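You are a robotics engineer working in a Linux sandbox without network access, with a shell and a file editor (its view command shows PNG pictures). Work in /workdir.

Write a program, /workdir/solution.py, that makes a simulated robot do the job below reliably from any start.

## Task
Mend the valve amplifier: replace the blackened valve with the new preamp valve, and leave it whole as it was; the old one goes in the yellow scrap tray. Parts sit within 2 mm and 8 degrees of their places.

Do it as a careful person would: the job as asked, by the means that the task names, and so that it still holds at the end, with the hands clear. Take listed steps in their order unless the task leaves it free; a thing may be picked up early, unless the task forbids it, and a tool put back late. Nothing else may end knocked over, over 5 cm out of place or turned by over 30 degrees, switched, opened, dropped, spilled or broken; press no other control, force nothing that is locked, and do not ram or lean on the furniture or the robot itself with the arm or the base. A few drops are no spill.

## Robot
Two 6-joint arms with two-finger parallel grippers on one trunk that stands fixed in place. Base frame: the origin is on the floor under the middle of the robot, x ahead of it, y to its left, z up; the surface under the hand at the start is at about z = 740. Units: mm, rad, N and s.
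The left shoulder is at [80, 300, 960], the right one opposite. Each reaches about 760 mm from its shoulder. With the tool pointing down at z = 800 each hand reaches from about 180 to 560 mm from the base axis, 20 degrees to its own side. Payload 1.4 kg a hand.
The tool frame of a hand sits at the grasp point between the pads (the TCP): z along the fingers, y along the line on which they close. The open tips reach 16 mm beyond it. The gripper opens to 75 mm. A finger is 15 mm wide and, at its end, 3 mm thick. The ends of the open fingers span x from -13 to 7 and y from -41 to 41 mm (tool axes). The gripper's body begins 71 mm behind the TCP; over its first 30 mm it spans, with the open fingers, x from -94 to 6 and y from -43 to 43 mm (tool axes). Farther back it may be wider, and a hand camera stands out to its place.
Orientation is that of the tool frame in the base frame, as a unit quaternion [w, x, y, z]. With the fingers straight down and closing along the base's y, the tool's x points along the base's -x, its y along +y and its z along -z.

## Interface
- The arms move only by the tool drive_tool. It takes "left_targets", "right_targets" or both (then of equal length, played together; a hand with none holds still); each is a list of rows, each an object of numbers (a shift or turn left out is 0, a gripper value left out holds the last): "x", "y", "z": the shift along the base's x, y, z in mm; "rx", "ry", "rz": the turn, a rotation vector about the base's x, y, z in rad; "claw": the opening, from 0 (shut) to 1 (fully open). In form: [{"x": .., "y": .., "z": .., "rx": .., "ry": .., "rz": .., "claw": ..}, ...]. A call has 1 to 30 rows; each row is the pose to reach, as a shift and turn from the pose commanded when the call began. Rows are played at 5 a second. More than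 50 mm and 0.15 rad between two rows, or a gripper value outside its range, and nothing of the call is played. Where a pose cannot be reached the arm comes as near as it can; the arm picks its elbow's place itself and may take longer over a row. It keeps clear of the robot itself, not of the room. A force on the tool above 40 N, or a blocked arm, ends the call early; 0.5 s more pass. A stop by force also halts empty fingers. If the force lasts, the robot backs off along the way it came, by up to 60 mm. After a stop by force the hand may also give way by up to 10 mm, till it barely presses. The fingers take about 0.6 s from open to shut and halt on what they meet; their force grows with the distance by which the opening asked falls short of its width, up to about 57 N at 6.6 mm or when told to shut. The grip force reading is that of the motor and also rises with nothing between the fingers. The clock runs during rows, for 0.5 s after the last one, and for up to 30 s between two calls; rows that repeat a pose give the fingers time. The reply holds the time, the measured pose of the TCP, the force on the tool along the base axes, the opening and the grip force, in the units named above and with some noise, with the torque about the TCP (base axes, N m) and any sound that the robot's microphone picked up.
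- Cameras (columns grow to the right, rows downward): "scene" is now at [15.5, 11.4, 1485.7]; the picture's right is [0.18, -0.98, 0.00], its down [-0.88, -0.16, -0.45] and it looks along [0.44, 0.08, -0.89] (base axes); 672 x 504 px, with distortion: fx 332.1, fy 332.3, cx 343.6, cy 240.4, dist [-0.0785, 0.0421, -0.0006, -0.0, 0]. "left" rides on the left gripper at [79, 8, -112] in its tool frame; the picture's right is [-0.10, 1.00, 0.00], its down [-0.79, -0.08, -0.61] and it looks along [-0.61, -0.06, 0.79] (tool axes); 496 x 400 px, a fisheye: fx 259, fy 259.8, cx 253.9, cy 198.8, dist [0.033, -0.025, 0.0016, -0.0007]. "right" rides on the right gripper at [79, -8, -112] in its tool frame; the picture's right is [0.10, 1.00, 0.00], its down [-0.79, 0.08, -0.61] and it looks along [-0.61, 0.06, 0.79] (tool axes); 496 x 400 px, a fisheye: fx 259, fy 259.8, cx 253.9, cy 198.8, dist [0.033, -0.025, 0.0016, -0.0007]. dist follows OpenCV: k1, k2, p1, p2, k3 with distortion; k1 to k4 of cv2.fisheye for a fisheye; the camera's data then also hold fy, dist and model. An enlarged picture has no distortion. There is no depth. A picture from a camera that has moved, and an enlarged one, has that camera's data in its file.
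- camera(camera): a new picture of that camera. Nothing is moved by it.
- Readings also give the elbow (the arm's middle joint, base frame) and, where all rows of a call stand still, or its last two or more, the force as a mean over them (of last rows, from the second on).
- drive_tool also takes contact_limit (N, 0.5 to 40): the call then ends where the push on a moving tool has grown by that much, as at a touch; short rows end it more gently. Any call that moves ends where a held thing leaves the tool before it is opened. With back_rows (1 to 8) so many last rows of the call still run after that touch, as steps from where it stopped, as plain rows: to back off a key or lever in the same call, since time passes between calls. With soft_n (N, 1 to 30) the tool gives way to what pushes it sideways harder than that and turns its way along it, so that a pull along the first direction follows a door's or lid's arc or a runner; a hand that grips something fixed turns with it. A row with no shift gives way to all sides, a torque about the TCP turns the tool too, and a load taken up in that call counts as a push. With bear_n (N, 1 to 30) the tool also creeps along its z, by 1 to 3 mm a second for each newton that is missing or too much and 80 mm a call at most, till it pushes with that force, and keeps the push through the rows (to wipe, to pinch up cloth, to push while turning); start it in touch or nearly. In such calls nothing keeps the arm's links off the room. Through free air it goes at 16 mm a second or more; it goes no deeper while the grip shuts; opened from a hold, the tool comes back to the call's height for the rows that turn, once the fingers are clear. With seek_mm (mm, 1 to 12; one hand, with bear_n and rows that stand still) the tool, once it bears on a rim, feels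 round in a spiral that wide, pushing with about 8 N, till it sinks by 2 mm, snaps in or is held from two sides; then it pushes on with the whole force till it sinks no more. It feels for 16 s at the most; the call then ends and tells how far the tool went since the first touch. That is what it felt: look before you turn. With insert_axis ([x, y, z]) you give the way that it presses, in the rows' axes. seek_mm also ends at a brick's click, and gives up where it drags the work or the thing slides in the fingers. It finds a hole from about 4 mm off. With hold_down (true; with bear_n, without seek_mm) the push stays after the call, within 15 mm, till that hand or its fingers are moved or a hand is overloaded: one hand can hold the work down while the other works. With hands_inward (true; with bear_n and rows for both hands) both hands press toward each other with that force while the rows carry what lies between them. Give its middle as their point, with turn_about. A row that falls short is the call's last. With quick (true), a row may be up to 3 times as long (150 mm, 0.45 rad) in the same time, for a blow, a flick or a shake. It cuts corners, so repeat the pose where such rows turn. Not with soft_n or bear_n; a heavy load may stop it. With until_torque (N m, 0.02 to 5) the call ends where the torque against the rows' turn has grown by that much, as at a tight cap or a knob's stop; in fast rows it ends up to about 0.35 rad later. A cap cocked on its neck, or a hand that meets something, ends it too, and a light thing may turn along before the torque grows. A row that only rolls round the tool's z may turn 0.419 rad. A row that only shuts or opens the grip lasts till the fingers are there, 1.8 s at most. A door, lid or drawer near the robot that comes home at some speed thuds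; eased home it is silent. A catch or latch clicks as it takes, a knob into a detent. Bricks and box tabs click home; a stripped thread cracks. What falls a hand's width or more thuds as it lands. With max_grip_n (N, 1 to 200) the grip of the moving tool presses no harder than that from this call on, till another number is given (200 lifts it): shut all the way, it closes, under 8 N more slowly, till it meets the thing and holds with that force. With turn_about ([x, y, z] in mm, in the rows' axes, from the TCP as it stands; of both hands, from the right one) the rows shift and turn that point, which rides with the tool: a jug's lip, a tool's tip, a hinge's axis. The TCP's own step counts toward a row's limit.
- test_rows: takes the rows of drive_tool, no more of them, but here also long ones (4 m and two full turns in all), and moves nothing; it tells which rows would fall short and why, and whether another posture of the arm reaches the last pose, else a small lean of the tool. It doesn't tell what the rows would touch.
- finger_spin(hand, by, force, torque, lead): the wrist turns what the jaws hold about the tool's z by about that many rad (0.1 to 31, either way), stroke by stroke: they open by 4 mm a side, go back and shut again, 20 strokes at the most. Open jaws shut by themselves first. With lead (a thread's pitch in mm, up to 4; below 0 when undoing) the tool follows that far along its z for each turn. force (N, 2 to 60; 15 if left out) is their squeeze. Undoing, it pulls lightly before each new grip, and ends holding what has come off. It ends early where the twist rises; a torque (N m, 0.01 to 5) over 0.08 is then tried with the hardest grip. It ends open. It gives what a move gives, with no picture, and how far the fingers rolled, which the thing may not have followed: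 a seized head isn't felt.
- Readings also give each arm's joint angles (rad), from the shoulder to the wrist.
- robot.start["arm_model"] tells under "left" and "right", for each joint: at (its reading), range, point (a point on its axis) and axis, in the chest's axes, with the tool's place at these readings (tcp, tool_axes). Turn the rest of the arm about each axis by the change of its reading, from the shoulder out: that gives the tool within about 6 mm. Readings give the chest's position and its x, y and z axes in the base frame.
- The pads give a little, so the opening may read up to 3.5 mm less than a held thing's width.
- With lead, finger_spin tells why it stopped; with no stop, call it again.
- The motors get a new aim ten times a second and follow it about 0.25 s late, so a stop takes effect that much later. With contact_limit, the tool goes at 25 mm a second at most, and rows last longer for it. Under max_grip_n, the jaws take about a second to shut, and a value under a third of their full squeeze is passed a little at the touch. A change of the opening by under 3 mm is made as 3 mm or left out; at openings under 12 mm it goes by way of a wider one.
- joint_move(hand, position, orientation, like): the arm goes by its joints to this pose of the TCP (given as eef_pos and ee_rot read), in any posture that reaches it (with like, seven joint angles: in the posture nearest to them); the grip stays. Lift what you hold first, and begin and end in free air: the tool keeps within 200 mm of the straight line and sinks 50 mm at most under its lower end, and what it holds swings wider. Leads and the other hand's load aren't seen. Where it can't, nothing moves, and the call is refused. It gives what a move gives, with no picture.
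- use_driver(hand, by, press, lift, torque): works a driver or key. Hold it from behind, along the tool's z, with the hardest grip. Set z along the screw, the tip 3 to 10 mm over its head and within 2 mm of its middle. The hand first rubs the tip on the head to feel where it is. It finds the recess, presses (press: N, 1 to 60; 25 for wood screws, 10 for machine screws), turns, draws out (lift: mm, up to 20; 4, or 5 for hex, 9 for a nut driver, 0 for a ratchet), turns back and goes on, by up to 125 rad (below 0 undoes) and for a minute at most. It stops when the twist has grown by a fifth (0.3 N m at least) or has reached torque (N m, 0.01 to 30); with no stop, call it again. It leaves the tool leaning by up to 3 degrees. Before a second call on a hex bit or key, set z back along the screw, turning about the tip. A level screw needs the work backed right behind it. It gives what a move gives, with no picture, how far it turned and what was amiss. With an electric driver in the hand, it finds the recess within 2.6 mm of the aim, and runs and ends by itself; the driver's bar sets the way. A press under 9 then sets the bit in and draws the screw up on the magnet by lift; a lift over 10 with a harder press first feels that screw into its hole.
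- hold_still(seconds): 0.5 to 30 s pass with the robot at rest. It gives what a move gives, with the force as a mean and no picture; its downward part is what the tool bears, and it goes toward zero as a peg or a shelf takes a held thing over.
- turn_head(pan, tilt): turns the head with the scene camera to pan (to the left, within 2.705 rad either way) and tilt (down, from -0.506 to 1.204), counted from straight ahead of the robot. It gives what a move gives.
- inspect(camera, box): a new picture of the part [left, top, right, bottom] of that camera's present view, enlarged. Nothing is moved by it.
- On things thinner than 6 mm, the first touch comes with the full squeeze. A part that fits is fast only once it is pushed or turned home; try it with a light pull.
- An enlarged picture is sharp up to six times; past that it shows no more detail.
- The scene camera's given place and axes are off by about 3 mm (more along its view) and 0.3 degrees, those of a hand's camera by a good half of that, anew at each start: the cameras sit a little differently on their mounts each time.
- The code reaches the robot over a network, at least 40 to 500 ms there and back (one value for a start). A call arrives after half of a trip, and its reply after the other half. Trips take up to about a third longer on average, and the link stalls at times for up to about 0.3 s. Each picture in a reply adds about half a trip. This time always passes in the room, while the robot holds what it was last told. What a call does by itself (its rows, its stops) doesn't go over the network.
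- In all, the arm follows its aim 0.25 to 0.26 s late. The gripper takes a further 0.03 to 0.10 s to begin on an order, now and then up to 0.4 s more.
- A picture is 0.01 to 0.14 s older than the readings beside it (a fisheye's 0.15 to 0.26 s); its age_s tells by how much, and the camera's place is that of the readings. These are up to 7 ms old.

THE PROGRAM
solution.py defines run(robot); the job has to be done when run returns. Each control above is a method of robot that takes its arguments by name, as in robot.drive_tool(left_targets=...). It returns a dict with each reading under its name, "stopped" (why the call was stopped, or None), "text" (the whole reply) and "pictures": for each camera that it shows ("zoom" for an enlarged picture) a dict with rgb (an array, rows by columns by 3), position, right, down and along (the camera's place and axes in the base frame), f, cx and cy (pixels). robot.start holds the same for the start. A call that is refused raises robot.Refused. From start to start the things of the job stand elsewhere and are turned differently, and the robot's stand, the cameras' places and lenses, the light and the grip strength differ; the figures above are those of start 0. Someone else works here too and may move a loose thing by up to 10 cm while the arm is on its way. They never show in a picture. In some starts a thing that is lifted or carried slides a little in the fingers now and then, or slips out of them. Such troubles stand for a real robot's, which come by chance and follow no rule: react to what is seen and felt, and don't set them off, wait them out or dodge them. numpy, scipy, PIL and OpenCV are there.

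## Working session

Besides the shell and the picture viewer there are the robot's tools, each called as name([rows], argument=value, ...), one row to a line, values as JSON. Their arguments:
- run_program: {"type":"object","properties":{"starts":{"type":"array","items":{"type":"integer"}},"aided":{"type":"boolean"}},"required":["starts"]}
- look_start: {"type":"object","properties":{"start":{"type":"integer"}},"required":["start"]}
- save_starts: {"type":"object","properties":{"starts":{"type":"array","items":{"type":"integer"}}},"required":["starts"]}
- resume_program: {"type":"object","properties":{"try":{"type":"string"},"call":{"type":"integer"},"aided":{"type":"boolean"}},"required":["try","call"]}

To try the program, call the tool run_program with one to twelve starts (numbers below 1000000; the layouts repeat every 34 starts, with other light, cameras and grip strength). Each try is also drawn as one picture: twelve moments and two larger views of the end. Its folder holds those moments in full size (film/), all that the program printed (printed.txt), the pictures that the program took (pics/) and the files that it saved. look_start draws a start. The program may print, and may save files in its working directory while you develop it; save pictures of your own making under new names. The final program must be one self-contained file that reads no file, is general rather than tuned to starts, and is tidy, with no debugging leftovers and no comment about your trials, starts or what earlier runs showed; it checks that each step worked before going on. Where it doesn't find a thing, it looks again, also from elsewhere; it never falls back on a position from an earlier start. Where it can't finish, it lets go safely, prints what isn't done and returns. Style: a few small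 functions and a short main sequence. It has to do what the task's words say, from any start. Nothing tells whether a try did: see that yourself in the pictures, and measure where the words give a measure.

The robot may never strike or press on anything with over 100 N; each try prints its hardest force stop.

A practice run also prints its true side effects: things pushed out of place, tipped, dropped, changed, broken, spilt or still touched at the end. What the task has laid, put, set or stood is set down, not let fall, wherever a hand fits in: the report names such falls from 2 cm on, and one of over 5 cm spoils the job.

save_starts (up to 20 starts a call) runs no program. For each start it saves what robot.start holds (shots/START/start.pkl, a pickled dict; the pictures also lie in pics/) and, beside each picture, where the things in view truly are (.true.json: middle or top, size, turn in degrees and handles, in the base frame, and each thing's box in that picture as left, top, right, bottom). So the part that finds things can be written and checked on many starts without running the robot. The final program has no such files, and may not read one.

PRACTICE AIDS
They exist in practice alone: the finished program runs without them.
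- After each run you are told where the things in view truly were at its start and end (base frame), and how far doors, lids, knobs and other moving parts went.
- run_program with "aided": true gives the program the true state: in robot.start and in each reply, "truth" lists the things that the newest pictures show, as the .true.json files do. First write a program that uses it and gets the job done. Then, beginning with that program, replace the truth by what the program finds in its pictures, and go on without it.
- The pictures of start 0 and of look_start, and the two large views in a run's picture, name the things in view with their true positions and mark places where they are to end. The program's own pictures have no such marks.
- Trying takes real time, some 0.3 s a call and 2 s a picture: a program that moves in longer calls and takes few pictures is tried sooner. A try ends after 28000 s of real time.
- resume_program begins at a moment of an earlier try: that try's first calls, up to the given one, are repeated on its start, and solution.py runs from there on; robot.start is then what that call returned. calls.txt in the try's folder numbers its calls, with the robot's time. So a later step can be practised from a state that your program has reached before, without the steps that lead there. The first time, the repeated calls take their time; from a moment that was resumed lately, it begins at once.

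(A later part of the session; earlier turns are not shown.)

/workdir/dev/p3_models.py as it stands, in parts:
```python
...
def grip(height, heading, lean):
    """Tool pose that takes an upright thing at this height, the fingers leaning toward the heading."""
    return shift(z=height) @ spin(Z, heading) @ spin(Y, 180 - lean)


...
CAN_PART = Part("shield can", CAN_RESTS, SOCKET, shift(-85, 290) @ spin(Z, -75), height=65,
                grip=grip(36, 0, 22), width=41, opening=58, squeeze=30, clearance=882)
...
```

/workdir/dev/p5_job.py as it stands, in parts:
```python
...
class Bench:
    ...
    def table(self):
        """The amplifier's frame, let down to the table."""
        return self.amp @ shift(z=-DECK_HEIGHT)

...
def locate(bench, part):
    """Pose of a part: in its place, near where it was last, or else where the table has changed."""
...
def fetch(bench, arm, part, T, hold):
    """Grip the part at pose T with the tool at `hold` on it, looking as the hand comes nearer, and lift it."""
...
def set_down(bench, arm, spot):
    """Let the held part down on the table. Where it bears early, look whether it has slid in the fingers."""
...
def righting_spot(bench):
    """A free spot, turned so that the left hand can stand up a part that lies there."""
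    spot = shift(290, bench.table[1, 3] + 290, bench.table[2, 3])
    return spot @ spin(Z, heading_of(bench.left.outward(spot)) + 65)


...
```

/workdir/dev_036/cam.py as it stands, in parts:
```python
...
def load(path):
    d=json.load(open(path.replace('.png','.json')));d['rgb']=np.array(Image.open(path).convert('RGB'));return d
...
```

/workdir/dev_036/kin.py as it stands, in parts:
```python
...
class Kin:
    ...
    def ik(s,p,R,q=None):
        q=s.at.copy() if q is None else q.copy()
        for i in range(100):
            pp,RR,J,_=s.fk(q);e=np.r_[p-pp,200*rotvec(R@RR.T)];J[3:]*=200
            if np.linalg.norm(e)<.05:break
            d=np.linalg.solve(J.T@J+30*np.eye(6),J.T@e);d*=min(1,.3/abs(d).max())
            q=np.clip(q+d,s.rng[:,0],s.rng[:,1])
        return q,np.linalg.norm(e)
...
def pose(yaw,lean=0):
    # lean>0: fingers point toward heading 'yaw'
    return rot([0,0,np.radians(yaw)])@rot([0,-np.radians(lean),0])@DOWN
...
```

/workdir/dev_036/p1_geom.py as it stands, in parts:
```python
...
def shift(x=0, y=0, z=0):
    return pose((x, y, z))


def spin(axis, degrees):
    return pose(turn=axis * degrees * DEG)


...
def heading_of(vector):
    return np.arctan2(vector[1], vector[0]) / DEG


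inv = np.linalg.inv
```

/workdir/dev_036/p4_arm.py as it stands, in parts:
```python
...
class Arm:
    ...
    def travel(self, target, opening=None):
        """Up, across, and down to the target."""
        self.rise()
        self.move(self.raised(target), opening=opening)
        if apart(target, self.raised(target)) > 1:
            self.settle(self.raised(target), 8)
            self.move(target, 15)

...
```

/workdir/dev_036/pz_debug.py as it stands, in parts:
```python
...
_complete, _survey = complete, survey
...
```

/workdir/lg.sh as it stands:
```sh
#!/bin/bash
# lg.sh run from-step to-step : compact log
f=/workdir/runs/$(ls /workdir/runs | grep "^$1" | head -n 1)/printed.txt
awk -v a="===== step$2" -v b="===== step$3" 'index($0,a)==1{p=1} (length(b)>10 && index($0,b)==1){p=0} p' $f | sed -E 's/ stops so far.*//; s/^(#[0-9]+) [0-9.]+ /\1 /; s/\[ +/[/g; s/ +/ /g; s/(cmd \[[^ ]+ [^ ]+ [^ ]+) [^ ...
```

run_program(starts=[150,149,147,151], aided=true)

```text
start 150: the program crashed; ended at 149 s after 95 calls; force stops 0; side effects: none; picture: runs/037_start150/film.png
truly, at the start (base frame, mm): valve cage middle [427.0, 30.0, 861.0], turned -90.0 degrees; preamp valve middle [477.0, 279.0, 784.0], turned -87.0 degrees; power valve middle [427.0, 30.0, 833.0], turned -90.0 degrees; rectifier valve middle [427.0, -40.0, 829.0], turned -90.0 degrees; shield can middle [427.0, 100.0, 835.0], turned -90.0 degrees; yellow scrap tray top [488.0, -266.0, 744.0], turned -91.0 degrees; valve stand middle [477.0, 279.0, 752.0], turned -87.0 degrees; yellow scrap tray middle [488.0, -266.0, 755.0], turned -91.0 degrees; valve amplifier middle [450.0, 30.0, 800.0], turned -90.0 degrees
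truly, at the end (base frame, mm): valve cage middle [292.0, -140.0, 799.0], turned -90.0 degrees; preamp valve middle [477.0, 279.0, 784.0], turned -87.0 degrees; power valve middle [427.0, 30.0, 833.0], turned -90.0 degrees; rectifier valve middle [427.0, -40.0, 829.0], turned -90.0 degrees; shield can middle [343.0, 317.0, 773.0], turned -165.0 degrees; blackened valve middle [427.0, 100.0, 824.0], turned -90.0 degrees; yellow scrap tray top [488.0, -266.0, 744.0], turned -91.0 degrees; valve stand middle [477.0, 279.0, 752.0], turned -87.0 degrees; valve amplifier middle [450.0, 30.0, 800.0], turned -90.0 degrees; yellow scrap tray middle [488.0, -266.0, 755.0], turned -91.0 degrees
ravel<fetch tool [348.2 320.  949. ] cmd [ 79.4 -98.9 -50.6  15.3 -25.4  69.7] short [-0.8  0.8  1.   0.1 -0.4 -0.3] F [-3.1  1.9 -0.8] w 68.1 0.0
#91 146.1 l move<travel<fetch tool [345.8 321.  844.4] cmd [  -0.8    0.8 -107.3    0.3   -0.2   -0.3] short [ 1.6 -0.2 -2.7  0.1 -0.1 -0.7] F [0.1 0.  2.5] w 68.1 0.0
   fit32 anchor<see<fetch pose [431.2  33.7 805.4   0.    0.    0. ] d [0. 0. 0. 0. 0. 0.] share 0.00 n 0
   fit33 anchor<see<fetch pose [431.2  33.7 805.4   0.    0.    0. ] d [0. 0. 0. 0. 0. 0.] share 0.00 n 0
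   fit34 anchor<see<fetch pose [431.2  33.7 805.4   0.    0.    0. ] d [0. 0. 0. 0. 0. 0.] share 0.00 n 0
   fit35 best<see<fetch pose [340.9 320.9 750.7   4.7  -0.   70.8] d [-6.5  0.   7.1  3.6  2.6 -0.1] share 0.60 n 42
#93 147.4 l move<settle<fetch tool [345.1 318.1 847.4] cmd [-3.2 -2.6  4.2  3.9  2.3 -0.7] short [-2.5  0.3  1.2  0.2  0.3  0.4] F [-1.9  2.7  1.5] w 68.1 0.1
#94 149.0 l move<settle<fetch tool [338.3 319.2 814.1] cmd [ -2.5   0.3 -33.8   0.2   0.3   0.4] short [ 4.3 -0.8 -0.5 -0.1 -0.5  0.2] F [-1.3  1.   2. ] w 68.1 0.1
   fit36 anchor<see<fetch pose [431.2  33.7 805.4   0.    0.    0. ] d [0. 0. 0. 0. 0. 0.] share 0.00 n 0
   fit37 anchor<see<fetch pose [431.2  33.7 805.4   0.    0.    0. ] d [0. 0. 0. 0. 0. 0.] share 0.00 n 0
   fit38 anchor<see<fetch pose [431.2  33.7 805.4   0.    0.    0. ] d [0. 0. 0. 0. 0. 0.] share 0.00 n 0
   fit39 best<see<fetch pose [335.1 316.6 748.5   2.9   5.4  71.4] d [-5.9 -4.2 -2.2 -4.4  3.1  0.8] share 0.00 n 19
Traceback (most recent call last):
  File "solution.py", line 1129, in run
    _run(robot)
    ~~~~^^^^^^^
  File "solution.py", line 1016, in run
    if not complete(bench, part, deliver, is_done):
           ~~~~~~~~^^^^^^^^^^^^^^^^^^^^^^^^^^^^^^^
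  File "solution.py", line 1143, in complete
    fetch(bench, arm, CAN_PART, T, grip(38, 0, 48))
    ~~~~~^^^^^^^^^^^^^^^^^^^^^^^^^^^^^^^^^^^^^^^^^^
  File "solution.py", line 764, in fetch
    T = see(bench, arm, part.name, model, T)
  File "solution.py", line 702, in see
    return sure(found, name, 0.25 if fallen(T) else 0.55)
  File "solution.py", line 619, in sure
    raise Trouble(f"the {name} is not to be seen where it was looked for")
<run_path>.Trouble: the shield can is not to be seen where it was looked for

start 149: the program crashed; ended at 178 s after 98 calls; force stops 0; side effects: none; picture: runs/037_start149/film.png
truly, at the start (base frame, mm): valve cage middle [377.0, 80.0, 861.0], turned -90.0 degrees; preamp valve middle [430.0, 310.0, 784.0], turned -90.0 degrees; power valve middle [377.0, 80.0, 833.0], turned -90.0 degrees; rectifier valve middle [377.0, 10.0, 829.0], turned -90.0 degrees; shield can middle [377.0, 150.0, 835.0], turned -90.0 degrees; yellow scrap tray top [435.0, -201.0, 744.0], turned -89.0 degrees; valve stand middle [430.0, 310.0, 752.0], turned -90.0 degrees; yellow scrap tray middle [435.0, -201.0, 755.0], turned -89.0 degrees; valve amplifier middle [400.0, 80.0, 800.0], turned -90.0 degrees; leaflet middle [644.0, -23.0, 873.0], turned -80.0 degrees
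truly, at the end (base frame, mm): valve cage middle [241.0, -91.0, 799.0], turned -90.0 degrees; preamp valve middle [430.0, 310.0, 784.0], turned -90.0 degrees; power valve middle [377.0, 80.0, 833.0], turned -90.0 degrees; rectifier valve middle [377.0, 10.0, 829.0], turned -90.0 degrees; shield can middle [293.0, 368.0, 773.0], turned -165.0 degrees; blackened valve middle [377.0, 150.0, 824.0], turned -90.0 degrees; yellow scrap tray top [435.0, -201.0, 744.0], turned -89.0 degrees; valve stand middle [430.0, 310.0, 752.0], turned -90.0 degrees; valve amplifier middle [400.0, 80.0, 800.0], turned -90.0 degrees; yellow scrap tray middle [435.0, -201.0, 755.0], turned -89.0 degrees
el<fetch tool [290.8 370.9 948.2] cmd [ 21.9 -49.6 -49.1  18.6 -21.9  81.5] short [ 0.5 -0.8  1.8  0.2 -0.7 -0.2] F [-2.6  1.2 -1.3] w 68.2 0.0
#94 173.7 l move<travel<fetch tool [291.6 369.3 847.6] cmd [   0.5   -0.8 -102.9    0.5   -0.3   -0.2] short [-0.3  0.8 -2.3  0.2 -0.4 -0.4] F [-0.1  0.9  1.1] w 68.2 0.0
   fit32 anchor<see<fetch pose [374.9  81.5 809.1   0.    0.   -0.1] d [0. 0. 0. 0. 0. 0.] share 0.00 n 0
   fit33 anchor<see<fetch pose [374.9  81.5 809.1   0.    0.   -0.1] d [0. 0. 0. 0. 0. 0.] share 0.00 n 0
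   fit34 anchor<see<fetch pose [374.9  81.5 809.1   0.    0.   -0.1] d [0. 0. 0. 0. 0. 0.] share 0.00 n 0
   fit35 best<see<fetch pose [300.6 360.3 751.1  -2.3  -3.9  82.2] d [ 9.2 -9.8  3.8  0.8 -4.1  0. ] share 0.73 n 47
#96 175.7 l move<settle<fetch tool [297.3 360.1 847.5] cmd [ 6.2 -9.5  1.5  1.2 -4.4 -0.5] short [ 0.5 -0.3  1.6 -0.3 -0.3 -0. ] F [ 3.5 -0.2 -1.2] w 68.2 0.1
#97 177.5 l move<settle<fetch tool [297.4 361.6 814.5] cmd [  0.5  -0.3 -33.4  -0.3  -0.3  -0. ] short [ 0.4 -1.8 -0.4 -0.2  0.5 -0.4] F [ 2.2 -2.  -1.5] w 68.2 0.1
   fit36 anchor<see<fetch pose [374.9  81.5 809.1   0.    0.   -0.1] d [0. 0. 0. 0. 0. 0.] share 0.00 n 0
   fit37 anchor<see<fetch pose [374.9  81.5 809.1   0.    0.   -0.1] d [0. 0. 0. 0. 0. 0.] share 0.00 n 0
   fit38 anchor<see<fetch pose [374.9  81.5 809.1   0.    0.   -0.1] d [0. 0. 0. 0. 0. 0.] share 0.00 n 0
   fit39 best<see<fetch pose [302.8 361.4 750.9  -3.2  -5.4  82.2] d [ 2.2  1.1 -0.3  0.3 -1.5 -0. ] share 0.12 n 13
Traceback (most recent call last):
  File "solution.py", line 1129, in run
    _run(robot)
    ~~~~^^^^^^^
  File "solution.py", line 1016, in run
    if not complete(bench, part, deliver, is_done):
           ~~~~~~~~^^^^^^^^^^^^^^^^^^^^^^^^^^^^^^^
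  File "solution.py", line 1143, in complete
    fetch(bench, arm, CAN_PART, T, grip(38, 0, 48))
    ~~~~~^^^^^^^^^^^^^^^^^^^^^^^^^^^^^^^^^^^^^^^^^^
  File "solution.py", line 764, in fetch
    T = see(bench, arm, part.name, model, T)
  File "solution.py", line 702, in see
    return sure(found, name, 0.25 if fallen(T) else 0.55)
  File "solution.py", line 619, in sure
    raise Trouble(f"the {name} is not to be seen where it was looked for")
<run_path>.Trouble: the shield can is not to be seen where it was looked for

start 147: the program crashed; ended at 196 s after 98 calls; force stops 0; side effects: none; picture: runs/037_start147/film.png
truly, at the start (base frame, mm): valve cage middle [477.0, 80.0, 861.0], turned -90.0 degrees; preamp valve middle [524.0, 309.0, 784.0], turned -86.0 degrees; power valve middle [477.0, 80.0, 833.0], turned -90.0 degrees; rectifier valve middle [477.0, 10.0, 829.0], turned -90.0 degrees; shield can middle [477.0, 150.0, 835.0], turned -90.0 degrees; yellow scrap tray top [570.0, -213.0, 744.0], turned -106.0 degrees; valve stand middle [524.0, 309.0, 752.0], turned -86.0 degrees; yellow scrap tray middle [570.0, -213.0, 755.0], turned -106.0 degrees; valve amplifier middle [500.0, 80.0, 800.0], turned -90.0 degrees; leaflet middle [740.0, 139.0, 873.0], turned -98.0 degrees
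truly, at the end (base frame, mm): valve cage middle [345.0, -90.0, 799.0], turned -90.0 degrees; preamp valve middle [524.0, 309.0, 784.0], turned -86.0 degrees; power valve middle [477.0, 80.0, 833.0], turned -90.0 degrees; rectifier valve middle [477.0, 10.0, 829.0], turned -90.0 degrees; shield can middle [394.0, 368.0, 773.0], turned -165.0 degrees; blackened valve middle [477.0, 150.0, 824.0], turned -90.0 degrees; yellow scrap tray top [570.0, -213.0, 744.0], turned -106.0 degrees; valve stand middle [524.0, 309.0, 752.0], turned -86.0 degrees; valve amplifier middle [500.0, 80.0, 800.0], turned -90.0 degrees; leaflet middle [740.0, 139.0, 873.0], turned -98.0 degrees; yellow scrap tray middle [570.0, -213.0, 755.0], turned -106.0 degrees
el<fetch tool [388.4 367.9 841.5] cmd [   0.5   -0.7 -108.9    1.2    0.3   -0.4] short [ 2.5  0.4 -1.6 -0.2 -0.4 -0.2] F [ 0.6 -0.4  1.2] w 68.0 0.1
   fit32 anchor<see<fetch pose [475.1  80.9 804.2   0.    0.    0.4] d [0. 0. 0. 0. 0. 0.] share 0.00 n 0
   fit33 anchor<see<fetch pose [475.1  80.9 804.2   0.    0.    0.4] d [0. 0. 0. 0. 0. 0.] share 0.00 n 0
   fit34 anchor<see<fetch pose [475.1  80.9 804.2   0.    0.    0.4] d [0. 0. 0. 0. 0. 0.] share 0.00 n 0
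   fit35 best<see<fetch pose [384.3 362.8 741.1   1.6  -1.1  82. ] d [-6.6 -5.4 -0.7  1.7  0.2 -0.1] share 0.76 n 49
#95 191.3 l move<settle<fetch tool [387.8 361.2 839. ] cmd [-4.  -6.2 -2.4  1.5 -0.2 -0.4] short [-3.4  0.5  0.1  0.   0.6 -0.1] F [-0.8  0.8  1.4] w 68.0 0.0
#96 192.7 l move<settle<fetch tool [384.7 361.3 837.7] cmd [-3.4  0.5  0.1  0.   0.6 -0.1] short [-0.3  0.4  1.4 -0.3  0.1  0.1] F [ 1.2  0.5 -0.1] w 68.0 0.0
#97 194.7 l move<settle<fetch tool [382.1 363.2 806. ] cmd [ -0.3   0.4 -33.6  -0.3   0.1   0.1] short [ 2.3 -1.5 -1.9 -0.3 -0.3 -0.2] F [ 0.4 -1.1  2. ] w 68.0 0.1
   fit36 anchor<see<fetch pose [475.1  80.9 804.2   0.    0.    0.4] d [0. 0. 0. 0. 0. 0.] share 0.00 n 0
   fit37 anchor<see<fetch pose [475.1  80.9 804.2   0.    0.    0.4] d [0. 0. 0. 0. 0. 0.] share 0.00 n 0
   fit38 anchor<see<fetch pose [475.1  80.9 804.2   0.    0.    0.4] d [0. 0. 0. 0. 0. 0.] share 0.00 n 0
   fit39 best<see<fetch pose [373.6 353.6 738.4  -3.    1.7  81.8] d [-10.6  -9.2  -2.7  -4.8  -0.9  -0.2] share 0.32 n 15
Traceback (most recent call last):
  File "solution.py", line 1129, in run
    _run(robot)
    ~~~~^^^^^^^
  File "solution.py", line 1016, in run
    if not complete(bench, part, deliver, is_done):
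           ~~~~~~~~^^^^^^^^^^^^^^^^^^^^^^^^^^^^^^^
  File "solution.py", line 1143, in complete
    fetch(bench, arm, CAN_PART, T, grip(38, 0, 48))
    ~~~~~^^^^^^^^^^^^^^^^^^^^^^^^^^^^^^^^^^^^^^^^^^
  File "solution.py", line 764, in fetch
    T = see(bench, arm, part.name, model, T)
  File "solution.py", line 702, in see
    return sure(found, name, 0.25 if fallen(T) else 0.55)
  File "solution.py", line 619, in sure
    raise Trouble(f"the {name} is not to be seen where it was looked for")
<run_path>.Trouble: the shield can is not to be seen where it was looked for

start 151: the program crashed; ended at 188 s after 100 calls; force stops 0; side effects: none; picture: runs/037_start151/film.png
truly, at the start (base frame, mm): valve cage middle [377.0, 130.0, 861.0], turned -90.0 degrees; preamp valve middle [423.0, 379.0, 784.0], turned -102.0 degrees; power valve middle [377.0, 130.0, 833.0], turned -90.0 degrees; rectifier valve middle [377.0, 60.0, 829.0], turned -90.0 degrees; shield can middle [377.0, 200.0, 835.0], turned -90.0 degrees; yellow scrap tray top [467.0, -150.0, 744.0], turned -115.0 degrees; valve stand middle [423.0, 379.0, 752.0], turned -102.0 degrees; valve amplifier middle [400.0, 130.0, 800.0], turned -90.0 degrees; yellow scrap tray middle [467.0, -150.0, 755.0], turned -115.0 degrees; leaflet middle [674.0, 203.0, 873.0], turned -84.0 degrees
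truly, at the end (base frame, mm): valve cage middle [245.0, -41.0, 799.0], turned -90.0 degrees; preamp valve middle [423.0, 379.0, 784.0], turned -102.0 degrees; power valve middle [377.0, 130.0, 833.0], turned -90.0 degrees; rectifier valve middle [377.0, 60.0, 829.0], turned -90.0 degrees; shield can middle [293.0, 417.0, 773.0], turned -165.0 degrees; blackened valve middle [377.0, 200.0, 824.0], turned -90.0 degrees; yellow scrap tray top [467.0, -150.0, 744.0], turned -115.0 degrees; valve stand middle [423.0, 379.0, 752.0], turned -102.0 degrees; valve amplifier middle [400.0, 130.0, 800.0], turned -90.0 degrees; yellow scrap tray middle [467.0, -150.0, 755.0], turned -115.0 degrees; leaflet middle [674.0, 203.0, 873.0], turned -84.0 degrees
ch tool [298.1 420.8 827.5] cmd [  -3.3   -0.5 -123.9   -0.     0.2   -0.3] short [ 3.  -0.9 -1.4 -0.2 -0.4 -0.6] F [ 0.6 -0.3  2. ] w 68.0 0.1
   fit32 anchor<see<fetch pose [385.  132.5 790.3   0.    0.    0. ] d [0. 0. 0. 0. 0. 0.] share 0.00 n 0
   fit33 anchor<see<fetch pose [385.  132.5 790.3   0.    0.    0. ] d [0. 0. 0. 0. 0. 0.] share 0.00 n 0
   fit34 anchor<see<fetch pose [385.  132.5 790.3   0.    0.    0. ] d [0. 0. 0. 0. 0. 0.] share 0.00 n 0
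   fit35 best<see<fetch pose [290.6 407.1 732.9   2.1   0.8  92.8] d [-10.5 -12.8   4.7   0.8   1.9  -0.2] share 0.68 n 46
#97 184.5 l move<settle<fetch tool [293.7 407.4 828.5] cmd [ -6.3 -14.2   3.3   0.6   1.4  -0.7] short [-1.9 -0.8  2.3  0.3  0.3  0.4] F [ 0.1  1.5 -1.9] w 68.0 0.1
#98 185.8 l move<settle<fetch tool [292.3 406.1 830.7] cmd [-1.9 -0.8  2.3  0.3  0.3  0.4] short [-0.5  0.5  0.1  0.  -0.1  0. ] F [-2.1  1.7 -0.4] w 68.0 0.2
#99 187.7 l move<settle<fetch tool [289.2 405.9 798.3] cmd [ -0.5   0.5 -34.9   0.   -0.1   0. ] short [ 2.6  0.7 -2.5 -0.  -0.8  0.1] F [-0.1  0.8  2.6] w 68.0 0.1
   fit36 anchor<see<fetch pose [385.  132.5 790.3   0.    0.    0. ] d [0. 0. 0. 0. 0. 0.] share 0.00 n 0
   fit37 anchor<see<fetch pose [385.  132.5 790.3   0.    0.    0. ] d [0. 0. 0. 0. 0. 0.] share 0.00 n 0
   fit38 anchor<see<fetch pose [385.  132.5 790.3   0.    0.    0. ] d [0. 0. 0. 0. 0. 0.] share 0.00 n 0
   fit39 best<see<fetch pose [295.8 401.7 731.8   1.   -1.   92.6] d [ 5.2 -5.4 -1.1  0.4 -1.9 -0.2] share 0.38 n 21
Traceback (most recent call last):
  File "solution.py", line 1129, in run
    _run(robot)
    ~~~~^^^^^^^
  File "solution.py", line 1016, in run
    if not complete(bench, part, deliver, is_done):
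           ~~~~~~~~^^^^^^^^^^^^^^^^^^^^^^^^^^^^^^^
  File "solution.py", line 1143, in complete
    fetch(bench, arm, CAN_PART, T, grip(38, 0, 48))
    ~~~~~^^^^^^^^^^^^^^^^^^^^^^^^^^^^^^^^^^^^^^^^^^
  File "solution.py", line 764, in fetch
    T = see(bench, arm, part.name, model, T)
  File "solution.py", line 702, in see
    return sure(found, name, 0.25 if fallen(T) else 0.55)
  File "solution.py", line 619, in sure
    raise Trouble(f"the {name} is not to be seen where it was looked for")
<run_path>.Trouble: the shield can is not to be seen where it was looked for
```

```bash
cd /workdir && cat > dev/t_flip.py <<'EOF'

# ---- practice only: stand the can on its head as a fall did, to rehearse the recovery
JOB = [JOB[0], JOB[1], JOB[4]]
_complete2, _see = complete, see
def lax_see(bench, arm, name, model, T):
    try: return _see(bench, arm, name, model, T)
    except Trouble: return T
def stage(bench):
    arm = bench.left
    rng = np.random.default_rng(int(bench.robot.start["pictures"]["scene"]["rgb"][::7, ::7].astype(int).sum()))
    spot = righting_spot(bench)
    _survey(bench); T = locate(bench, CAN_PART)
    T = shift(*T[:3, 3]) @ spin(Z, heading_of(spot[:, 0]))
    fetch(bench, arm, CAN_PART, T, grip(38, 0, 48))
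    L = spot @ shift(z=21.15) @ spin(Y, -90) @ shift(z=-32.5)
    arm.travel(shift(z=60) @ L @ inv(arm.held)); set_down(bench, arm, L)
    _survey(bench); T = locate(bench, CAN_PART) @ spin(Z, 180)
    fetch(bench, arm, CAN_PART, T, shift(x=5) @ grip(28, 0, -42))
    x, y = rng.uniform(270, bench.table[0, 3] - 95), bench.table[1, 3] + rng.uniform(170, 340)
    U = shift(x, y, bench.table[2, 3]) @ spin(Z, 80) @ shift(z=65.6) @ spin(Y, -180)
    arm.travel(shift(z=60) @ U @ inv(arm.held)); set_down(bench, arm, U)
    bench.places[CAN_PART] = shift(*rng.uniform(-25, 25, 2)) @ U
    arm.dropped = True
def complete(bench, part, deliver, is_done):
    global see
    if STEP[0] == 1:
        see = lax_see
        try: stage(bench)
        except Trouble as t: print("STAGING FAILED", t); return False
        see = _see
    return _complete2(bench, part, deliver, is_done)
_run3 = run
def run(robot):
    try: _run3(robot)
    except Exception:
        import traceback; traceback.print_exc(file=sys.stdout); print(' ' * 3000)
EOF
./build.sh pz_debug.py t_flip.py
```

```text
(no output)
```

run_program(starts=[150,149,147,151], aided=true)

```text
start 150: the program ran to its end; ended at 179 s after 109 calls; force stops 0; side effects: none; picture: runs/038_start150/film.png
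truly, at the start (base frame, mm): valve cage middle [427.0, 30.0, 861.0], turned -90.0 degrees; preamp valve middle [477.0, 279.0, 784.0], turned -87.0 degrees; power valve middle [427.0, 30.0, 833.0], turned -90.0 degrees; rectifier valve middle [427.0, -40.0, 829.0], turned -90.0 degrees; shield can middle [427.0, 100.0, 835.0], turned -90.0 degrees; yellow scrap tray top [488.0, -266.0, 744.0], turned -91.0 degrees; valve stand middle [477.0, 279.0, 752.0], turned -87.0 degrees; yellow scrap tray middle [488.0, -266.0, 755.0], turned -91.0 degrees; valve amplifier middle [450.0, 30.0, 800.0], turned -90.0 degrees
truly, at the end (base frame, mm): valve cage middle [293.0, -139.0, 799.0], turned -90.0 degrees; preamp valve middle [477.0, 279.0, 784.0], turned -87.0 degrees; power valve middle [427.0, 30.0, 833.0], turned -90.0 degrees; rectifier valve middle [427.0, -40.0, 829.0], turned -90.0 degrees; shield can middle [273.0, 275.0, 761.0], turned -92.0 degrees; blackened valve middle [427.0, 100.0, 824.0], turned -90.0 degrees; yellow scrap tray top [488.0, -266.0, 744.0], turned -91.0 degrees; valve stand middle [477.0, 279.0, 752.0], turned -87.0 degrees; valve amplifier middle [450.0, 30.0, 800.0], turned -90.0 degrees; yellow scrap tray middle [488.0, -266.0, 755.0], turned -91.0 degrees

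start 149: the program ran to its end; ended at 274 s after 156 calls; force stops 0; side effects: none; picture: runs/038_start149/film.png
truly, at the start (base frame, mm): valve cage middle [377.0, 80.0, 861.0], turned -90.0 degrees; preamp valve middle [430.0, 310.0, 784.0], turned -90.0 degrees; power valve middle [377.0, 80.0, 833.0], turned -90.0 degrees; rectifier valve middle [377.0, 10.0, 829.0], turned -90.0 degrees; shield can middle [377.0, 150.0, 835.0], turned -90.0 degrees; yellow scrap tray top [435.0, -201.0, 744.0], turned -89.0 degrees; valve stand middle [430.0, 310.0, 752.0], turned -90.0 degrees; yellow scrap tray middle [435.0, -201.0, 755.0], turned -89.0 degrees; valve amplifier middle [400.0, 80.0, 800.0], turned -90.0 degrees; leaflet middle [644.0, -23.0, 873.0], turned -80.0 degrees
truly, at the end (base frame, mm): valve cage middle [245.0, -90.0, 799.0], turned -90.0 degrees; preamp valve middle [430.0, 310.0, 784.0], turned -90.0 degrees; power valve middle [377.0, 80.0, 833.0], turned -90.0 degrees; rectifier valve middle [377.0, 10.0, 829.0], turned -90.0 degrees; shield can middle [300.0, 355.0, 773.0], turned 39.0 degrees; blackened valve middle [377.0, 150.0, 824.0], turned -90.0 degrees; yellow scrap tray top [435.0, -201.0, 744.0], turned -89.0 degrees; valve stand middle [430.0, 310.0, 752.0], turned -90.0 degrees; yellow scrap tray middle [435.0, -201.0, 755.0], turned -89.0 degrees; valve amplifier middle [400.0, 80.0, 800.0], turned -90.0 degrees

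start 147: the program ran to its end; ended at 260 s after 132 calls; force stops 0; side effects: none; picture: runs/038_start147/film.png
truly, at the start (base frame, mm): valve cage middle [477.0, 80.0, 861.0], turned -90.0 degrees; preamp valve middle [524.0, 309.0, 784.0], turned -86.0 degrees; power valve middle [477.0, 80.0, 833.0], turned -90.0 degrees; rectifier valve middle [477.0, 10.0, 829.0], turned -90.0 degrees; shield can middle [477.0, 150.0, 835.0], turned -90.0 degrees; yellow scrap tray top [570.0, -213.0, 744.0], turned -106.0 degrees; valve stand middle [524.0, 309.0, 752.0], turned -86.0 degrees; yellow scrap tray middle [570.0, -213.0, 755.0], turned -106.0 degrees; valve amplifier middle [500.0, 80.0, 800.0], turned -90.0 degrees; leaflet middle [740.0, 139.0, 873.0], turned -98.0 degrees
truly, at the end (base frame, mm): valve cage middle [344.0, -89.0, 799.0], turned -90.0 degrees; preamp valve middle [524.0, 309.0, 784.0], turned -86.0 degrees; power valve middle [477.0, 80.0, 833.0], turned -90.0 degrees; rectifier valve middle [477.0, 10.0, 829.0], turned -90.0 degrees; shield can middle [394.0, 384.0, 773.0], turned -165.0 degrees; blackened valve middle [477.0, 150.0, 824.0], turned -90.0 degrees; yellow scrap tray top [570.0, -213.0, 744.0], turned -106.0 degrees; valve stand middle [524.0, 309.0, 752.0], turned -86.0 degrees; yellow scrap tray middle [570.0, -213.0, 755.0], turned -106.0 degrees

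start 151: the program ran to its end; ended at 270 s after 158 calls; force stops 0; side effects: none; picture: runs/038_start151/film.png
truly, at the start (base frame, mm): valve cage middle [377.0, 130.0, 861.0], turned -90.0 degrees; preamp valve middle [423.0, 379.0, 784.0], turned -102.0 degrees; power valve middle [377.0, 130.0, 833.0], turned -90.0 degrees; rectifier valve middle [377.0, 60.0, 829.0], turned -90.0 degrees; shield can middle [377.0, 200.0, 835.0], turned -90.0 degrees; yellow scrap tray top [467.0, -150.0, 744.0], turned -115.0 degrees; valve stand middle [423.0, 379.0, 752.0], turned -102.0 degrees; valve amplifier middle [400.0, 130.0, 800.0], turned -90.0 degrees; yellow scrap tray middle [467.0, -150.0, 755.0], turned -115.0 degrees; leaflet middle [674.0, 203.0, 873.0], turned -84.0 degrees
truly, at the end (base frame, mm): valve cage middle [245.0, -41.0, 799.0], turned -90.0 degrees; preamp valve middle [423.0, 379.0, 784.0], turned -102.0 degrees; power valve middle [377.0, 130.0, 833.0], turned -90.0 degrees; rectifier valve middle [377.0, 60.0, 829.0], turned -90.0 degrees; shield can middle [212.0, 620.0, 760.0], turned 24.0 degrees; blackened valve middle [377.0, 200.0, 824.0], turned -90.0 degrees; yellow scrap tray top [467.0, -150.0, 744.0], turned -115.0 degrees; valve stand middle [423.0, 379.0, 752.0], turned -102.0 degrees; valve amplifier middle [400.0, 130.0, 800.0], turned -90.0 degrees; yellow scrap tray middle [467.0, -150.0, 755.0], turned -115.0 degrees
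```

```bash
cd /workdir && grep -h -E "STAGING|Setback" runs/038_*/printed.txt | cut -c1-120; for r in 149 151; do echo == $r; ./lg.sh 038_start$r 2 | grep -v "anchor<" | cut -c1-165 | head -48; done
```

```text
STAGING FAILED the left hand does not get where it should
STAGING FAILED the left hand does not get where it should
STAGING FAILED the left hand does not get where it should
STAGING FAILED the left hand does not get where it should
== 149
== 151
```

```bash
cd /workdir && for r in 150 149 151; do echo == $r; grep -B12 "STAGING" runs/038_start$r/printed.txt | grep -v "anchor<" | sed -E 's/ +/ /g; s/\[ /[/g' | cut -c1-330 | tail -7; done
```

```text
== 150
#101 161.5 l move<fetch<stage tool [342. 313.5 800.6] cmd [0.1 -0.5 9.5 -0. -0.1 -0.1] short [-0.4 0.1 -0.5 -0.1 -0.3 -0.1] F [0.8 0.1 -2.7] w 41.6 27.7
#102 163.1 l move<fetch<stage tool [340.9 313.7 814.6] cmd [-0.4 0.1 13.5 -0.1 -0.3 -0.1] short [0.7 -0.1 -0.5 0. 0.2 -0.1] F [1. 0.8 -2.9] w 41.6 28.7
#103 165.8 l move<rise<travel<stage tool [340.2 314. 919.7] cmd [0. 0. 106.5 0. 0. -0. ] short [0.7 -0.3 1.4 -0. -0.1 0.3] F [-0.3 0.5 -2.1] w 41.6 28.0
#104 167.6 l move<travel<stage tool [327.9 316.4 914.6] cmd [-50.1 4.5 -16.4 81.7 -34.2 -3.7] short [-37.8 2.1 -11.3 61. -26.5 -2.4] F [-0.9 3.2 0.1] w 41.6 29.0 left hand out of reach, approached as far as the arm can: row 6 (row 6: joint 6 at its end (1 is at the shoulder); short by 5.0 mm and 0.122 rad)
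#105 168.4 l move<settle<travel<stage tool [326.7 318.7 915.5] cmd [-37.8 2.1 -11.3 61. -26.5 -3.2] short [-36.6 -0.2 -12.2 60.5 -26.5 -3.3] F [2. -2.8 -0.8] w 41.6 28.0 left hand out of reach, approached as far as the arm can: row 1 (row 1: joint 6 at its end (1 is at the shoulder); short by 3.0 mm and 0.087 rad)
#106 169.2 l move<settle<travel<stage tool [327.7 319.3 915.1] cmd [-36.6 -0.2 -12.2 60.6 -26.4 -3.3] short [-37.6 -0.8 -11.8 60. -26.1 -2.8] F [-0.3 1.9 1.2] w 41.6 28.3 left hand out of reach, approached as far as the arm can: row 1 (row 1: joint 6 at its end (1 is at the shoulder); short by 3.0 mm and 0.087 rad)
STAGING FAILED the left hand does not get where it should
== 149
#103 188.1 l move<fetch<stage tool [298. 359.8 805.2] cmd [0.3 1. 9.8 -0.2 -0.5 0.2] short [0. 1.3 -0.6 -0. 0.2 -0. ] F [0.4 -0.6 -2.4] w 43.4 26.3
#104 189.9 l move<fetch<stage tool [298.1 361.7 819. ] cmd [0. 1.3 13.4 -0. 0.2 -0. ] short [-0.1 -0.6 -0.4 0. 0.7 -0.3] F [0.6 -1. -2.5] w 43.4 26.4
#105 192.7 l move<rise<travel<stage tool [299.1 361.2 923.5] cmd [0. 0. 104.6 0. -0. -0. ] short [-1. 0.5 0.1 -0.1 -0.4 0.2] F [-0.1 -1.2 -1.7] w 43.4 26.3
#106 194.4 l move<travel<stage tool [296.6 362.3 919.6] cmd [-9.5 3.9 -19.5 88.8 -4.1 4.9] short [-7. 2.8 -15.6 75.8 -3.8 4.3] F [-2.2 2.3 -0.1] w 43.4 26.6 left hand out of reach, approached as far as the arm can: row 4 (row 4: joint 6 at its end (1 is at the shoulder); short by 3.0 mm and 0.105 rad)
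#107 195.4 l move<settle<travel<stage tool [297. 363.7 919.1] cmd [-7. 2.8 -15.6 75.8 -3.8 4. ] short [-7.4 1.4 -15.1 75.1 -3.8 4. ] F [-3.1 2.4 -0.8] w 43.4 26.3 left hand out of reach, approached as far as the arm can: row 1 (row 1: joint 6 at its end (1 is at the shoulder); short by 1.0 mm and 0.087 rad)
#108 196.5 l move<settle<travel<stage tool [296.1 365.2 920. ] cmd [-7.4 1.4 -15.1 75.1 -3.8 4. ] short [-6.5 -0.1 -16. 74.9 -3.5 3.9] F [2.2 -3.2 0.5] w 43.4 26.5 left hand out of reach, approached as far as the arm can: row 1 (row 1: joint 6 at its end (1 is at the shoulder); short by 1.0 mm and 0.087 rad)
STAGING FAILED the left hand does not get where it should
== 151
#100 192.0 l move<fetch<stage tool [292.6 406.7 787.5] cmd [-1.9 0.3 9.7 0.1 0.4 0.1] short [-0.8 -0.2 0. 0. 0.2 -0. ] F [1.1 0.7 -2.9] w 42.4 27.3
#101 193.9 l move<fetch<stage tool [291.9 406.6 801.8] cmd [-0.8 -0.2 14. 0. 0.2 -0. ] short [-0.1 -0.1 -0.3 0. -0.2 0. ] F [-0.2 1.1 -1.6] w 42.4 27.0
#102 197.0 l move<rise<travel<stage tool [292.1 406.1 920.3] cmd [0. 0. 119.7 0. -0. 0. ] short [-0.2 0.5 1.2 0. -0.2 0.1] F [-0.2 0.2 -2.1] w 40.2 26.9
#103 198.9 l move<travel<stage tool [290.6 409.4 916.3] cmd [-2.5 11.2 -17.5 89.1 -0.9 3.1] short [-1. 7.9 -13.5 69.7 -0.9 2.3] F [-1.1 0.8 -1.5] w 40.2 27.3 left hand out of reach, approached as far as the arm can: row 5 (row 5: joint 6 at its end (1 is at the shoulder); short by 1.0 mm and 0.087 rad)
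#104 200.0 l move<settle<travel<stage tool [289.6 410.7 917.8] cmd [-1. 7.9 -13.5 69.7 -0.8 2.2] short [-0. 6.6 -15. 69.3 -0.7 2.1] F [2.1 -2.1 -1.1] w 40.2 26.6 left hand out of reach, approached as far as the arm can: row 1 (row 1: joint 6 at its end (1 is at the shoulder); short by 1.0 mm and 0.087 rad)
#105 201.1 l move<settle<travel<stage tool [290. 411.8 917.8] cmd [-0. 6.6 -15. 69.3 -0.7 2.1] short [-0.4 5.5 -15. 68.5 -0.7 2.3] F [0.7 0.3 1.2] w 40.2 26.9 left hand out of reach, approached as far as the arm can: row 1 (row 1: joint 6 at its end (1 is at the shoulder); short by 1.0 mm and 0.07 rad)
STAGING FAILED the left hand does not get where it should
```

```bash
cd /workdir && ls dev; grep -l "arm_model" dev/*.py /tmp/*.py 2>/dev/null; python3 - <<'EOF'
import pickle,glob
s=pickle.load(open(sorted(glob.glob('shots/*/start.pkl'))[0],'rb'))
import pprint
m=s['arm_model']['left']; print(m if not isinstance(m,dict) else {k:v for k,v in m.items()})
EOF
```

```text
b.pkl
base0.py
bundle.py
cam.py
clear.py
e1.py
e2.py
e3.py
e4.py
env.py
kin.py
models0.py
mont.py
p1_geom.py
p2_vis.py
p3_models.py
p4_arm.py
p5_job.py
plot.py
py_drop.py
pz_debug.py
reach2.py
scan.py
show.py
sub.py
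t.py
t1.py
t10.py
t11.py
t12.py
t13.py
t14.py
t15.py
t16.py
t17.py
t2.py
t20.py
t21.py
t22.py
t23.py
t24.py
t3.py
t30.py
t31.py
t32.py
t33.py
t34.py
t4.py
t5.py
t6.py
t7.py
t8.py
t9.py
t_bench.py
t_flip.py
t_tip.py
t_tmp.py
t_topple.py
tools.py
v1.py
v2.py
v3.py
dev/kin.py
{'at': [-0.00122, 0.47072, 0.0, 1.61862, 1.04336, 1.56416, -0.01065], 'range': [[-2.58309, 3.01942], [-1.53589, 2.05949], [0.0, 0.0], [0.03491, 3.05433], [-1.53589, 1.53589], [0.03491, 3.10669], [-2.05949, 2.05949]], 'point': [[60.0, 300.0, -40.9], [80.0, 300.0, 0.0], [80.0, 300.0, 0.0], [199.7, 300.1, 235.3], [442.3, 300.4, 166.0], [482.4, 300.5, 92.3], [443.2, 300.2, 56.7]], 'axis': [[0.0, 0.0, -1.0], [-0.0011, 1.0, 0.0], [0.0, 0.0, 0.0], [-0.0011, 1.0, 0.0], [-0.0011, 1.0, 0.0], [1.0, 0.0011, 0.0089], [-0.0089, 0.0066, 0.9999]], 'slides': [False, False, False, False, False, False, False], 'tcp': [400.4, 299.8, -74.7], 'tool_axes': [[-0.9999, 0.0096, -0.0089], [0.0096, 0.9999, -0.0065], [0.0089, -0.0066, -0.9999]]}
```

```bash
cd /workdir && cat dev/kin.py; cat dev/reach2.py | head -30
```

```text
import numpy as np, pickle
from scipy.spatial.transform import Rotation as Rot
def rot(v): return Rot.from_rotvec(v).as_matrix()
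def rotvec(R): return Rot.from_matrix(R).as_rotvec()
class Kin:
    def __init__(s,start,hand):
        m=start['arm_model'][hand]; c=np.array(start['chest position'])
        k=[0,1,3,4,5,6]
        s.at=np.array(m['at'])[k]; s.rng=np.array(m['range'])[k]; s.pt=np.array(m['point'])[k]+c; s.ax=np.array(m['axis'])[k]
        s.ax/=np.linalg.norm(s.ax,axis=1)[:,None]
        s.p=np.array(m['tcp'])+c; s.R=Rot.from_matrix(np.array(m['tool_axes']).T).as_matrix()
    def fk(s,q):
        R=np.eye(3);t=np.zeros(3);A=[];P=[]
        for i in range(6):
            a=R@s.ax[i];p=R@s.pt[i]+t;A.append(a);P.append(p)
            Q=rot(a*(q[i]-s.at[i]));R=Q@R;t=Q@(t-p)+p
        p=R@s.p+t;A=np.array(A);P=np.array(P)
        return p,R@s.R,np.vstack([np.cross(A,p-P).T,A.T]),P
    def ik(s,p,R,q=None):
        q=s.at.copy() if q is None else q.copy()
        for i in range(100):
            pp,RR,J,_=s.fk(q);e=np.r_[p-pp,200*rotvec(R@RR.T)];J[3:]*=200
            if np.linalg.norm(e)<.05:break
            d=np.linalg.solve(J.T@J+30*np.eye(6),J.T@e);d*=min(1,.3/abs(d).max())
            q=np.clip(q+d,s.rng[:,0],s.rng[:,1])
        return q,np.linalg.norm(e)
DOWN=np.diag([-1.,1,-1])
def pose(yaw,lean=0):
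    # lean>0: fingers point toward heading 'yaw'
    return rot([0,0,np.radians(yaw)])@rot([0,-np.radians(lean),0])@DOWN
if __name__=='__main__':
    st=pickle.load(open('shots/0/start.pkl','rb'));L=Kin(st,'left');Rr=Kin(st,'right')
    np.set_printoptions(precision=2,suppress=True,linewidth=150)
    def ok(K,p,R):
        q,e=K.ik(np.array(p,float),R)
        m=min((q-K.rng[:,0]).min(),(K.rng[:,1]-q).min())
        return f'{m:.2f}' if e<.5 else ' -- '
    amps=[(377,-20),(377,130),(427,-20),(427,80),(477,30),(477,80),(477,-20),(477,130)]
    print(amps)
    for name,K,yaw in(('L',L,-90),('R',Rr,90),('L',L,90),('R',Rr,-90)):
      for lean in(-30,0,15,30,45,60):
        print('cage',name,yaw,lean,[ok(K,(x,y,912),pose(yaw,lean))+'/'+ok(K,(x,y,1005),pose(yaw,lean)) for x,y in amps])
    for name,K,yaws in(('L',L,(0,-30)),('R',Rr,(30,45,60))):
     for yaw in yaws:
      for lean in(0,15,30,45,60):
        print('can',name,yaw,lean,[ok(K,(x,y+70,845),pose(yaw,lean))+'/'+ok(K,(x,y+70,925),pose(yaw,lean)) for x,y in amps])
import sys;sys.path.insert(0,'dev')
from kin import *
st=pickle.load(open('shots/0/start.pkl','rb'));K=Kin(st,'left')
np.set_printoptions(precision=2,suppress=True)
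print(K.ik(np.array([308,140,786.]),pose(-10,22)))
def marg(p,R):
    q,e=K.ik(np.array(p,float),R)
    return min((q-K.rng[:,0]).min(),(K.rng[:,1]-q).min()) if e<.5 else -1
for hd,lean,z in((-10,22,790),(-60,22,790),(-10,10,790),(-90,45,858)):
    print(hd,lean,z);ys=range(-250,560,50)
    print('    ',' '.join(f'{y:4d}' for y in ys))
    for x in range(230,580,40):
        print(x,'',' '.join(f'{m:.2f}' if (m:=marg((x,y,z),pose(hd,lean)))>0 else ' -- ' for y in ys))
```

```bash
cd /workdir && cat > /tmp/r1.py <<'EOF'
import sys;sys.path.insert(0,'dev')
from kin import *
st=pickle.load(open('shots/0/start.pkl','rb'));K=Kin(st,'left')
def marg(p,R):
    q,e=K.ik(np.array(p,float),R)
    return min((q-K.rng[:,0]).min(),(K.rng[:,1]-q).min()) if e<.5 else -1
pts=[(250,200),(250,330),(290,270),(290,420),(320,210),(340,320),(340,450),(400,220),(400,370),(450,420)]
print(' '*22,*[f'{x},{y}  ' for x,y in pts])
for lean in (-42,-35,48,55):
  for rel in (0,30,45,65,90,-30,-45,-65,-90):
    print(f'lean {lean:4d} rel {rel:4d}   ',*['/'.join(f'{m:.2f}' if (m:=marg((x,y,z),pose(np.degrees(np.arctan2(y-300,x-60))+rel,lean)))>0 else ' -- ' for z in (778,918)) for x,y in pts])
EOF
python3 /tmp/r1.py
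```

```text
                       250,200   250,330   290,270   290,420   320,210   340,320   340,450   400,220   400,370   450,420  
lean  -42 rel    0    0.29/ --  0.36/ --  0.23/ --  0.13/ --  0.07/ --  0.05/ --   -- / --   -- / --   -- / --   -- / -- 
lean  -42 rel   30    0.36/ --  0.42/ --  0.30/ --  0.21/ --  0.16/ --  0.14/ --   -- / --   -- / --   -- / --   -- / -- 
lean  -42 rel   45    0.44/0.01 0.49/0.05 0.39/ --  0.31/ --  0.26/ --  0.24/ --  0.11/ --   -- / --   -- / --   -- / -- 
lean  -42 rel   65    0.59/0.13 0.64/0.15 0.56/0.11 0.49/0.07 0.46/0.05 0.44/0.04 0.34/ --  0.24/ --  0.25/ --   -- / -- 
lean  -42 rel   90    0.78/0.32 0.71/0.31 0.84/0.33 0.82/0.33 0.80/0.32 0.80/0.32 0.74/0.30 0.68/0.27 0.68/0.27 0.54/0.16
lean  -42 rel  -30    0.36/ --  0.42/ --  0.30/ --  0.21/ --  0.16/ --  0.14/ --   -- / --   -- / --   -- / --   -- / -- 
lean  -42 rel  -45    0.44/0.01 0.49/0.05 0.39/ --  0.31/ --  0.26/ --  0.24/ --  0.11/ --   -- / --   -- / --   -- / -- 
lean  -42 rel  -65    0.59/0.13 0.64/0.15 0.56/0.11 0.49/0.07 0.46/0.05 0.44/0.04 0.34/ --  0.24/ --  0.25/ --   -- / -- 
lean  -42 rel  -90    0.78/0.32 0.71/0.31 0.84/0.33 0.82/0.33 0.80/0.32 0.80/0.32 0.74/0.30 0.68/0.27 0.68/0.27 0.54/0.16
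lean  -35 rel    0    0.42/ --  0.48/0.03 0.37/ --  0.28/ --  0.22/ --  0.20/ --  0.05/ --   -- / --   -- / --   -- / -- 
lean  -35 rel   30    0.48/0.03 0.54/0.07 0.43/0.00 0.35/ --  0.30/ --  0.28/ --  0.14/ --   -- / --   -- / --   -- / -- 
lean  -35 rel   45    0.55/0.09 0.61/0.12 0.51/0.07 0.44/0.02 0.39/ --  0.38/ --  0.26/ --  0.13/ --  0.14/ --   -- / -- 
lean  -35 rel   65    0.70/0.20 0.74/0.21 0.66/0.18 0.61/0.15 0.57/0.13 0.56/0.12 0.46/0.05 0.37/ --  0.38/ --  0.13/ -- 
lean  -35 rel   90    0.72/0.36 0.64/0.35 0.78/0.37 0.88/0.37 0.88/0.37 0.87/0.37 0.81/0.35 0.75/0.31 0.76/0.32 0.61/0.21
lean  -35 rel  -30    0.48/0.03 0.54/0.07 0.43/0.00 0.35/ --  0.30/ --  0.28/ --  0.14/ --   -- / --   -- / --   -- / -- 
lean  -35 rel  -45    0.55/0.09 0.61/0.12 0.51/0.06 0.44/0.02 0.39/ --  0.38/ --  0.26/ --  0.13/ --  0.14/ --   -- / -- 
lean  -35 rel  -65    0.70/0.20 0.74/0.21 0.66/0.18 0.61/0.15 0.57/0.13 0.56/0.12 0.46/0.05 0.37/ --  0.38/ --  0.13/ -- 
lean  -35 rel  -90    0.72/0.36 0.64/0.35 0.78/0.37 0.88/0.37 0.88/0.37 0.87/0.37 0.81/0.35 0.75/0.31 0.76/0.32 0.61/0.21
lean   48 rel    0     -- /0.29  -- /0.27  -- /0.32 0.02/0.37 0.09/0.40 0.11/0.42 0.26/0.52 0.39/0.62 0.38/0.61 0.64/0.83
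lean   48 rel   30     -- /0.38  -- /0.36 0.04/0.41 0.14/0.46 0.20/0.50 0.22/0.51 0.36/0.62 0.49/0.72 0.48/0.71 0.74/0.94
lean   48 rel   45    0.14/0.49 0.08/0.46 0.19/0.52 0.28/0.58 0.33/0.62 0.35/0.63 0.49/0.74 0.62/0.85 0.61/0.84 0.87/0.87
lean   48 rel   65    0.38/0.46 0.32/0.38 0.44/0.52 0.52/0.59 0.58/0.62 0.60/0.63 0.69/0.69 0.71/0.71 0.71/0.71 0.72/0.71
lean   48 rel   90     -- / --   -- / --   -- / --   -- / --  0.02/0.02 0.02/0.02 0.07/0.07 0.11/0.11 0.10/0.10 0.16/0.08
lean   48 rel  -30     -- /0.38  -- /0.36 0.04/0.41 0.14/0.46 0.20/0.50 0.22/0.51 0.36/0.62 0.49/0.72 0.48/0.71 0.74/0.94
lean   48 rel  -45    0.14/0.49 0.08/0.46 0.19/0.52 0.28/0.58 0.33/0.62 0.35/0.63 0.49/0.74 0.61/0.85 0.61/0.84 0.86/0.87
lean   48 rel  -65    0.38/0.46 0.32/0.38 0.43/0.52 0.52/0.59 0.58/0.62 0.60/0.63 0.69/0.69 0.71/0.71 0.71/0.71 0.72/0.72
lean   48 rel  -90     -- / --   -- / --   -- / --   -- / --  0.02/0.02 0.02/0.02 0.07/0.07 0.11/0.11 0.10/0.10 0.16/0.09
lean   55 rel    0     -- /0.20  -- /0.19  -- /0.21  -- /0.25  -- /0.29 0.02/0.30 0.16/0.39 0.29/0.49 0.28/0.48 0.54/0.70
lean   55 rel   30     -- /0.30  -- /0.29  -- /0.32 0.07/0.37 0.12/0.40 0.14/0.41 0.28/0.51 0.41/0.61 0.40/0.60 0.65/0.82
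lean   55 rel   45    0.11/0.44 0.07/0.42 0.16/0.46 0.24/0.51 0.29/0.55 0.30/0.56 0.43/0.66 0.55/0.74 0.55/0.73 0.76/0.76
lean   55 rel   65    0.31/0.31 0.20/0.20 0.38/0.38 0.48/0.48 0.53/0.53 0.54/0.54 0.58/0.58 0.59/0.59 0.58/0.58 0.59/0.59
lean   55 rel   90     -- / --   -- / --   -- / --   -- / --   -- / --   -- / --   -- / --   -- / --   -- / --  0.05/ -- 
lean   55 rel  -30     -- /0.30  -- /0.29  -- /0.32 0.07/0.37 0.12/0.40 0.14/0.41 0.28/0.51 0.41/0.61 0.40/0.60 0.65/0.82
lean   55 rel  -45    0.11/0.44 0.07/0.42 0.15/0.46 0.23/0.51 0.29/0.55 0.30/0.56 0.43/0.66 0.55/0.74 0.54/0.73 0.76/0.76
lean   55 rel  -65    0.31/0.31 0.20/0.20 0.38/0.38 0.48/0.48 0.53/0.53 0.54/0.54 0.58/0.58 0.59/0.59 0.59/0.59 0.60/0.60
lean   55 rel  -90     -- / --   -- / --   -- / --   -- / --   -- / --   -- / --   -- / --   -- / --   -- / --  0.05/ -- 
```

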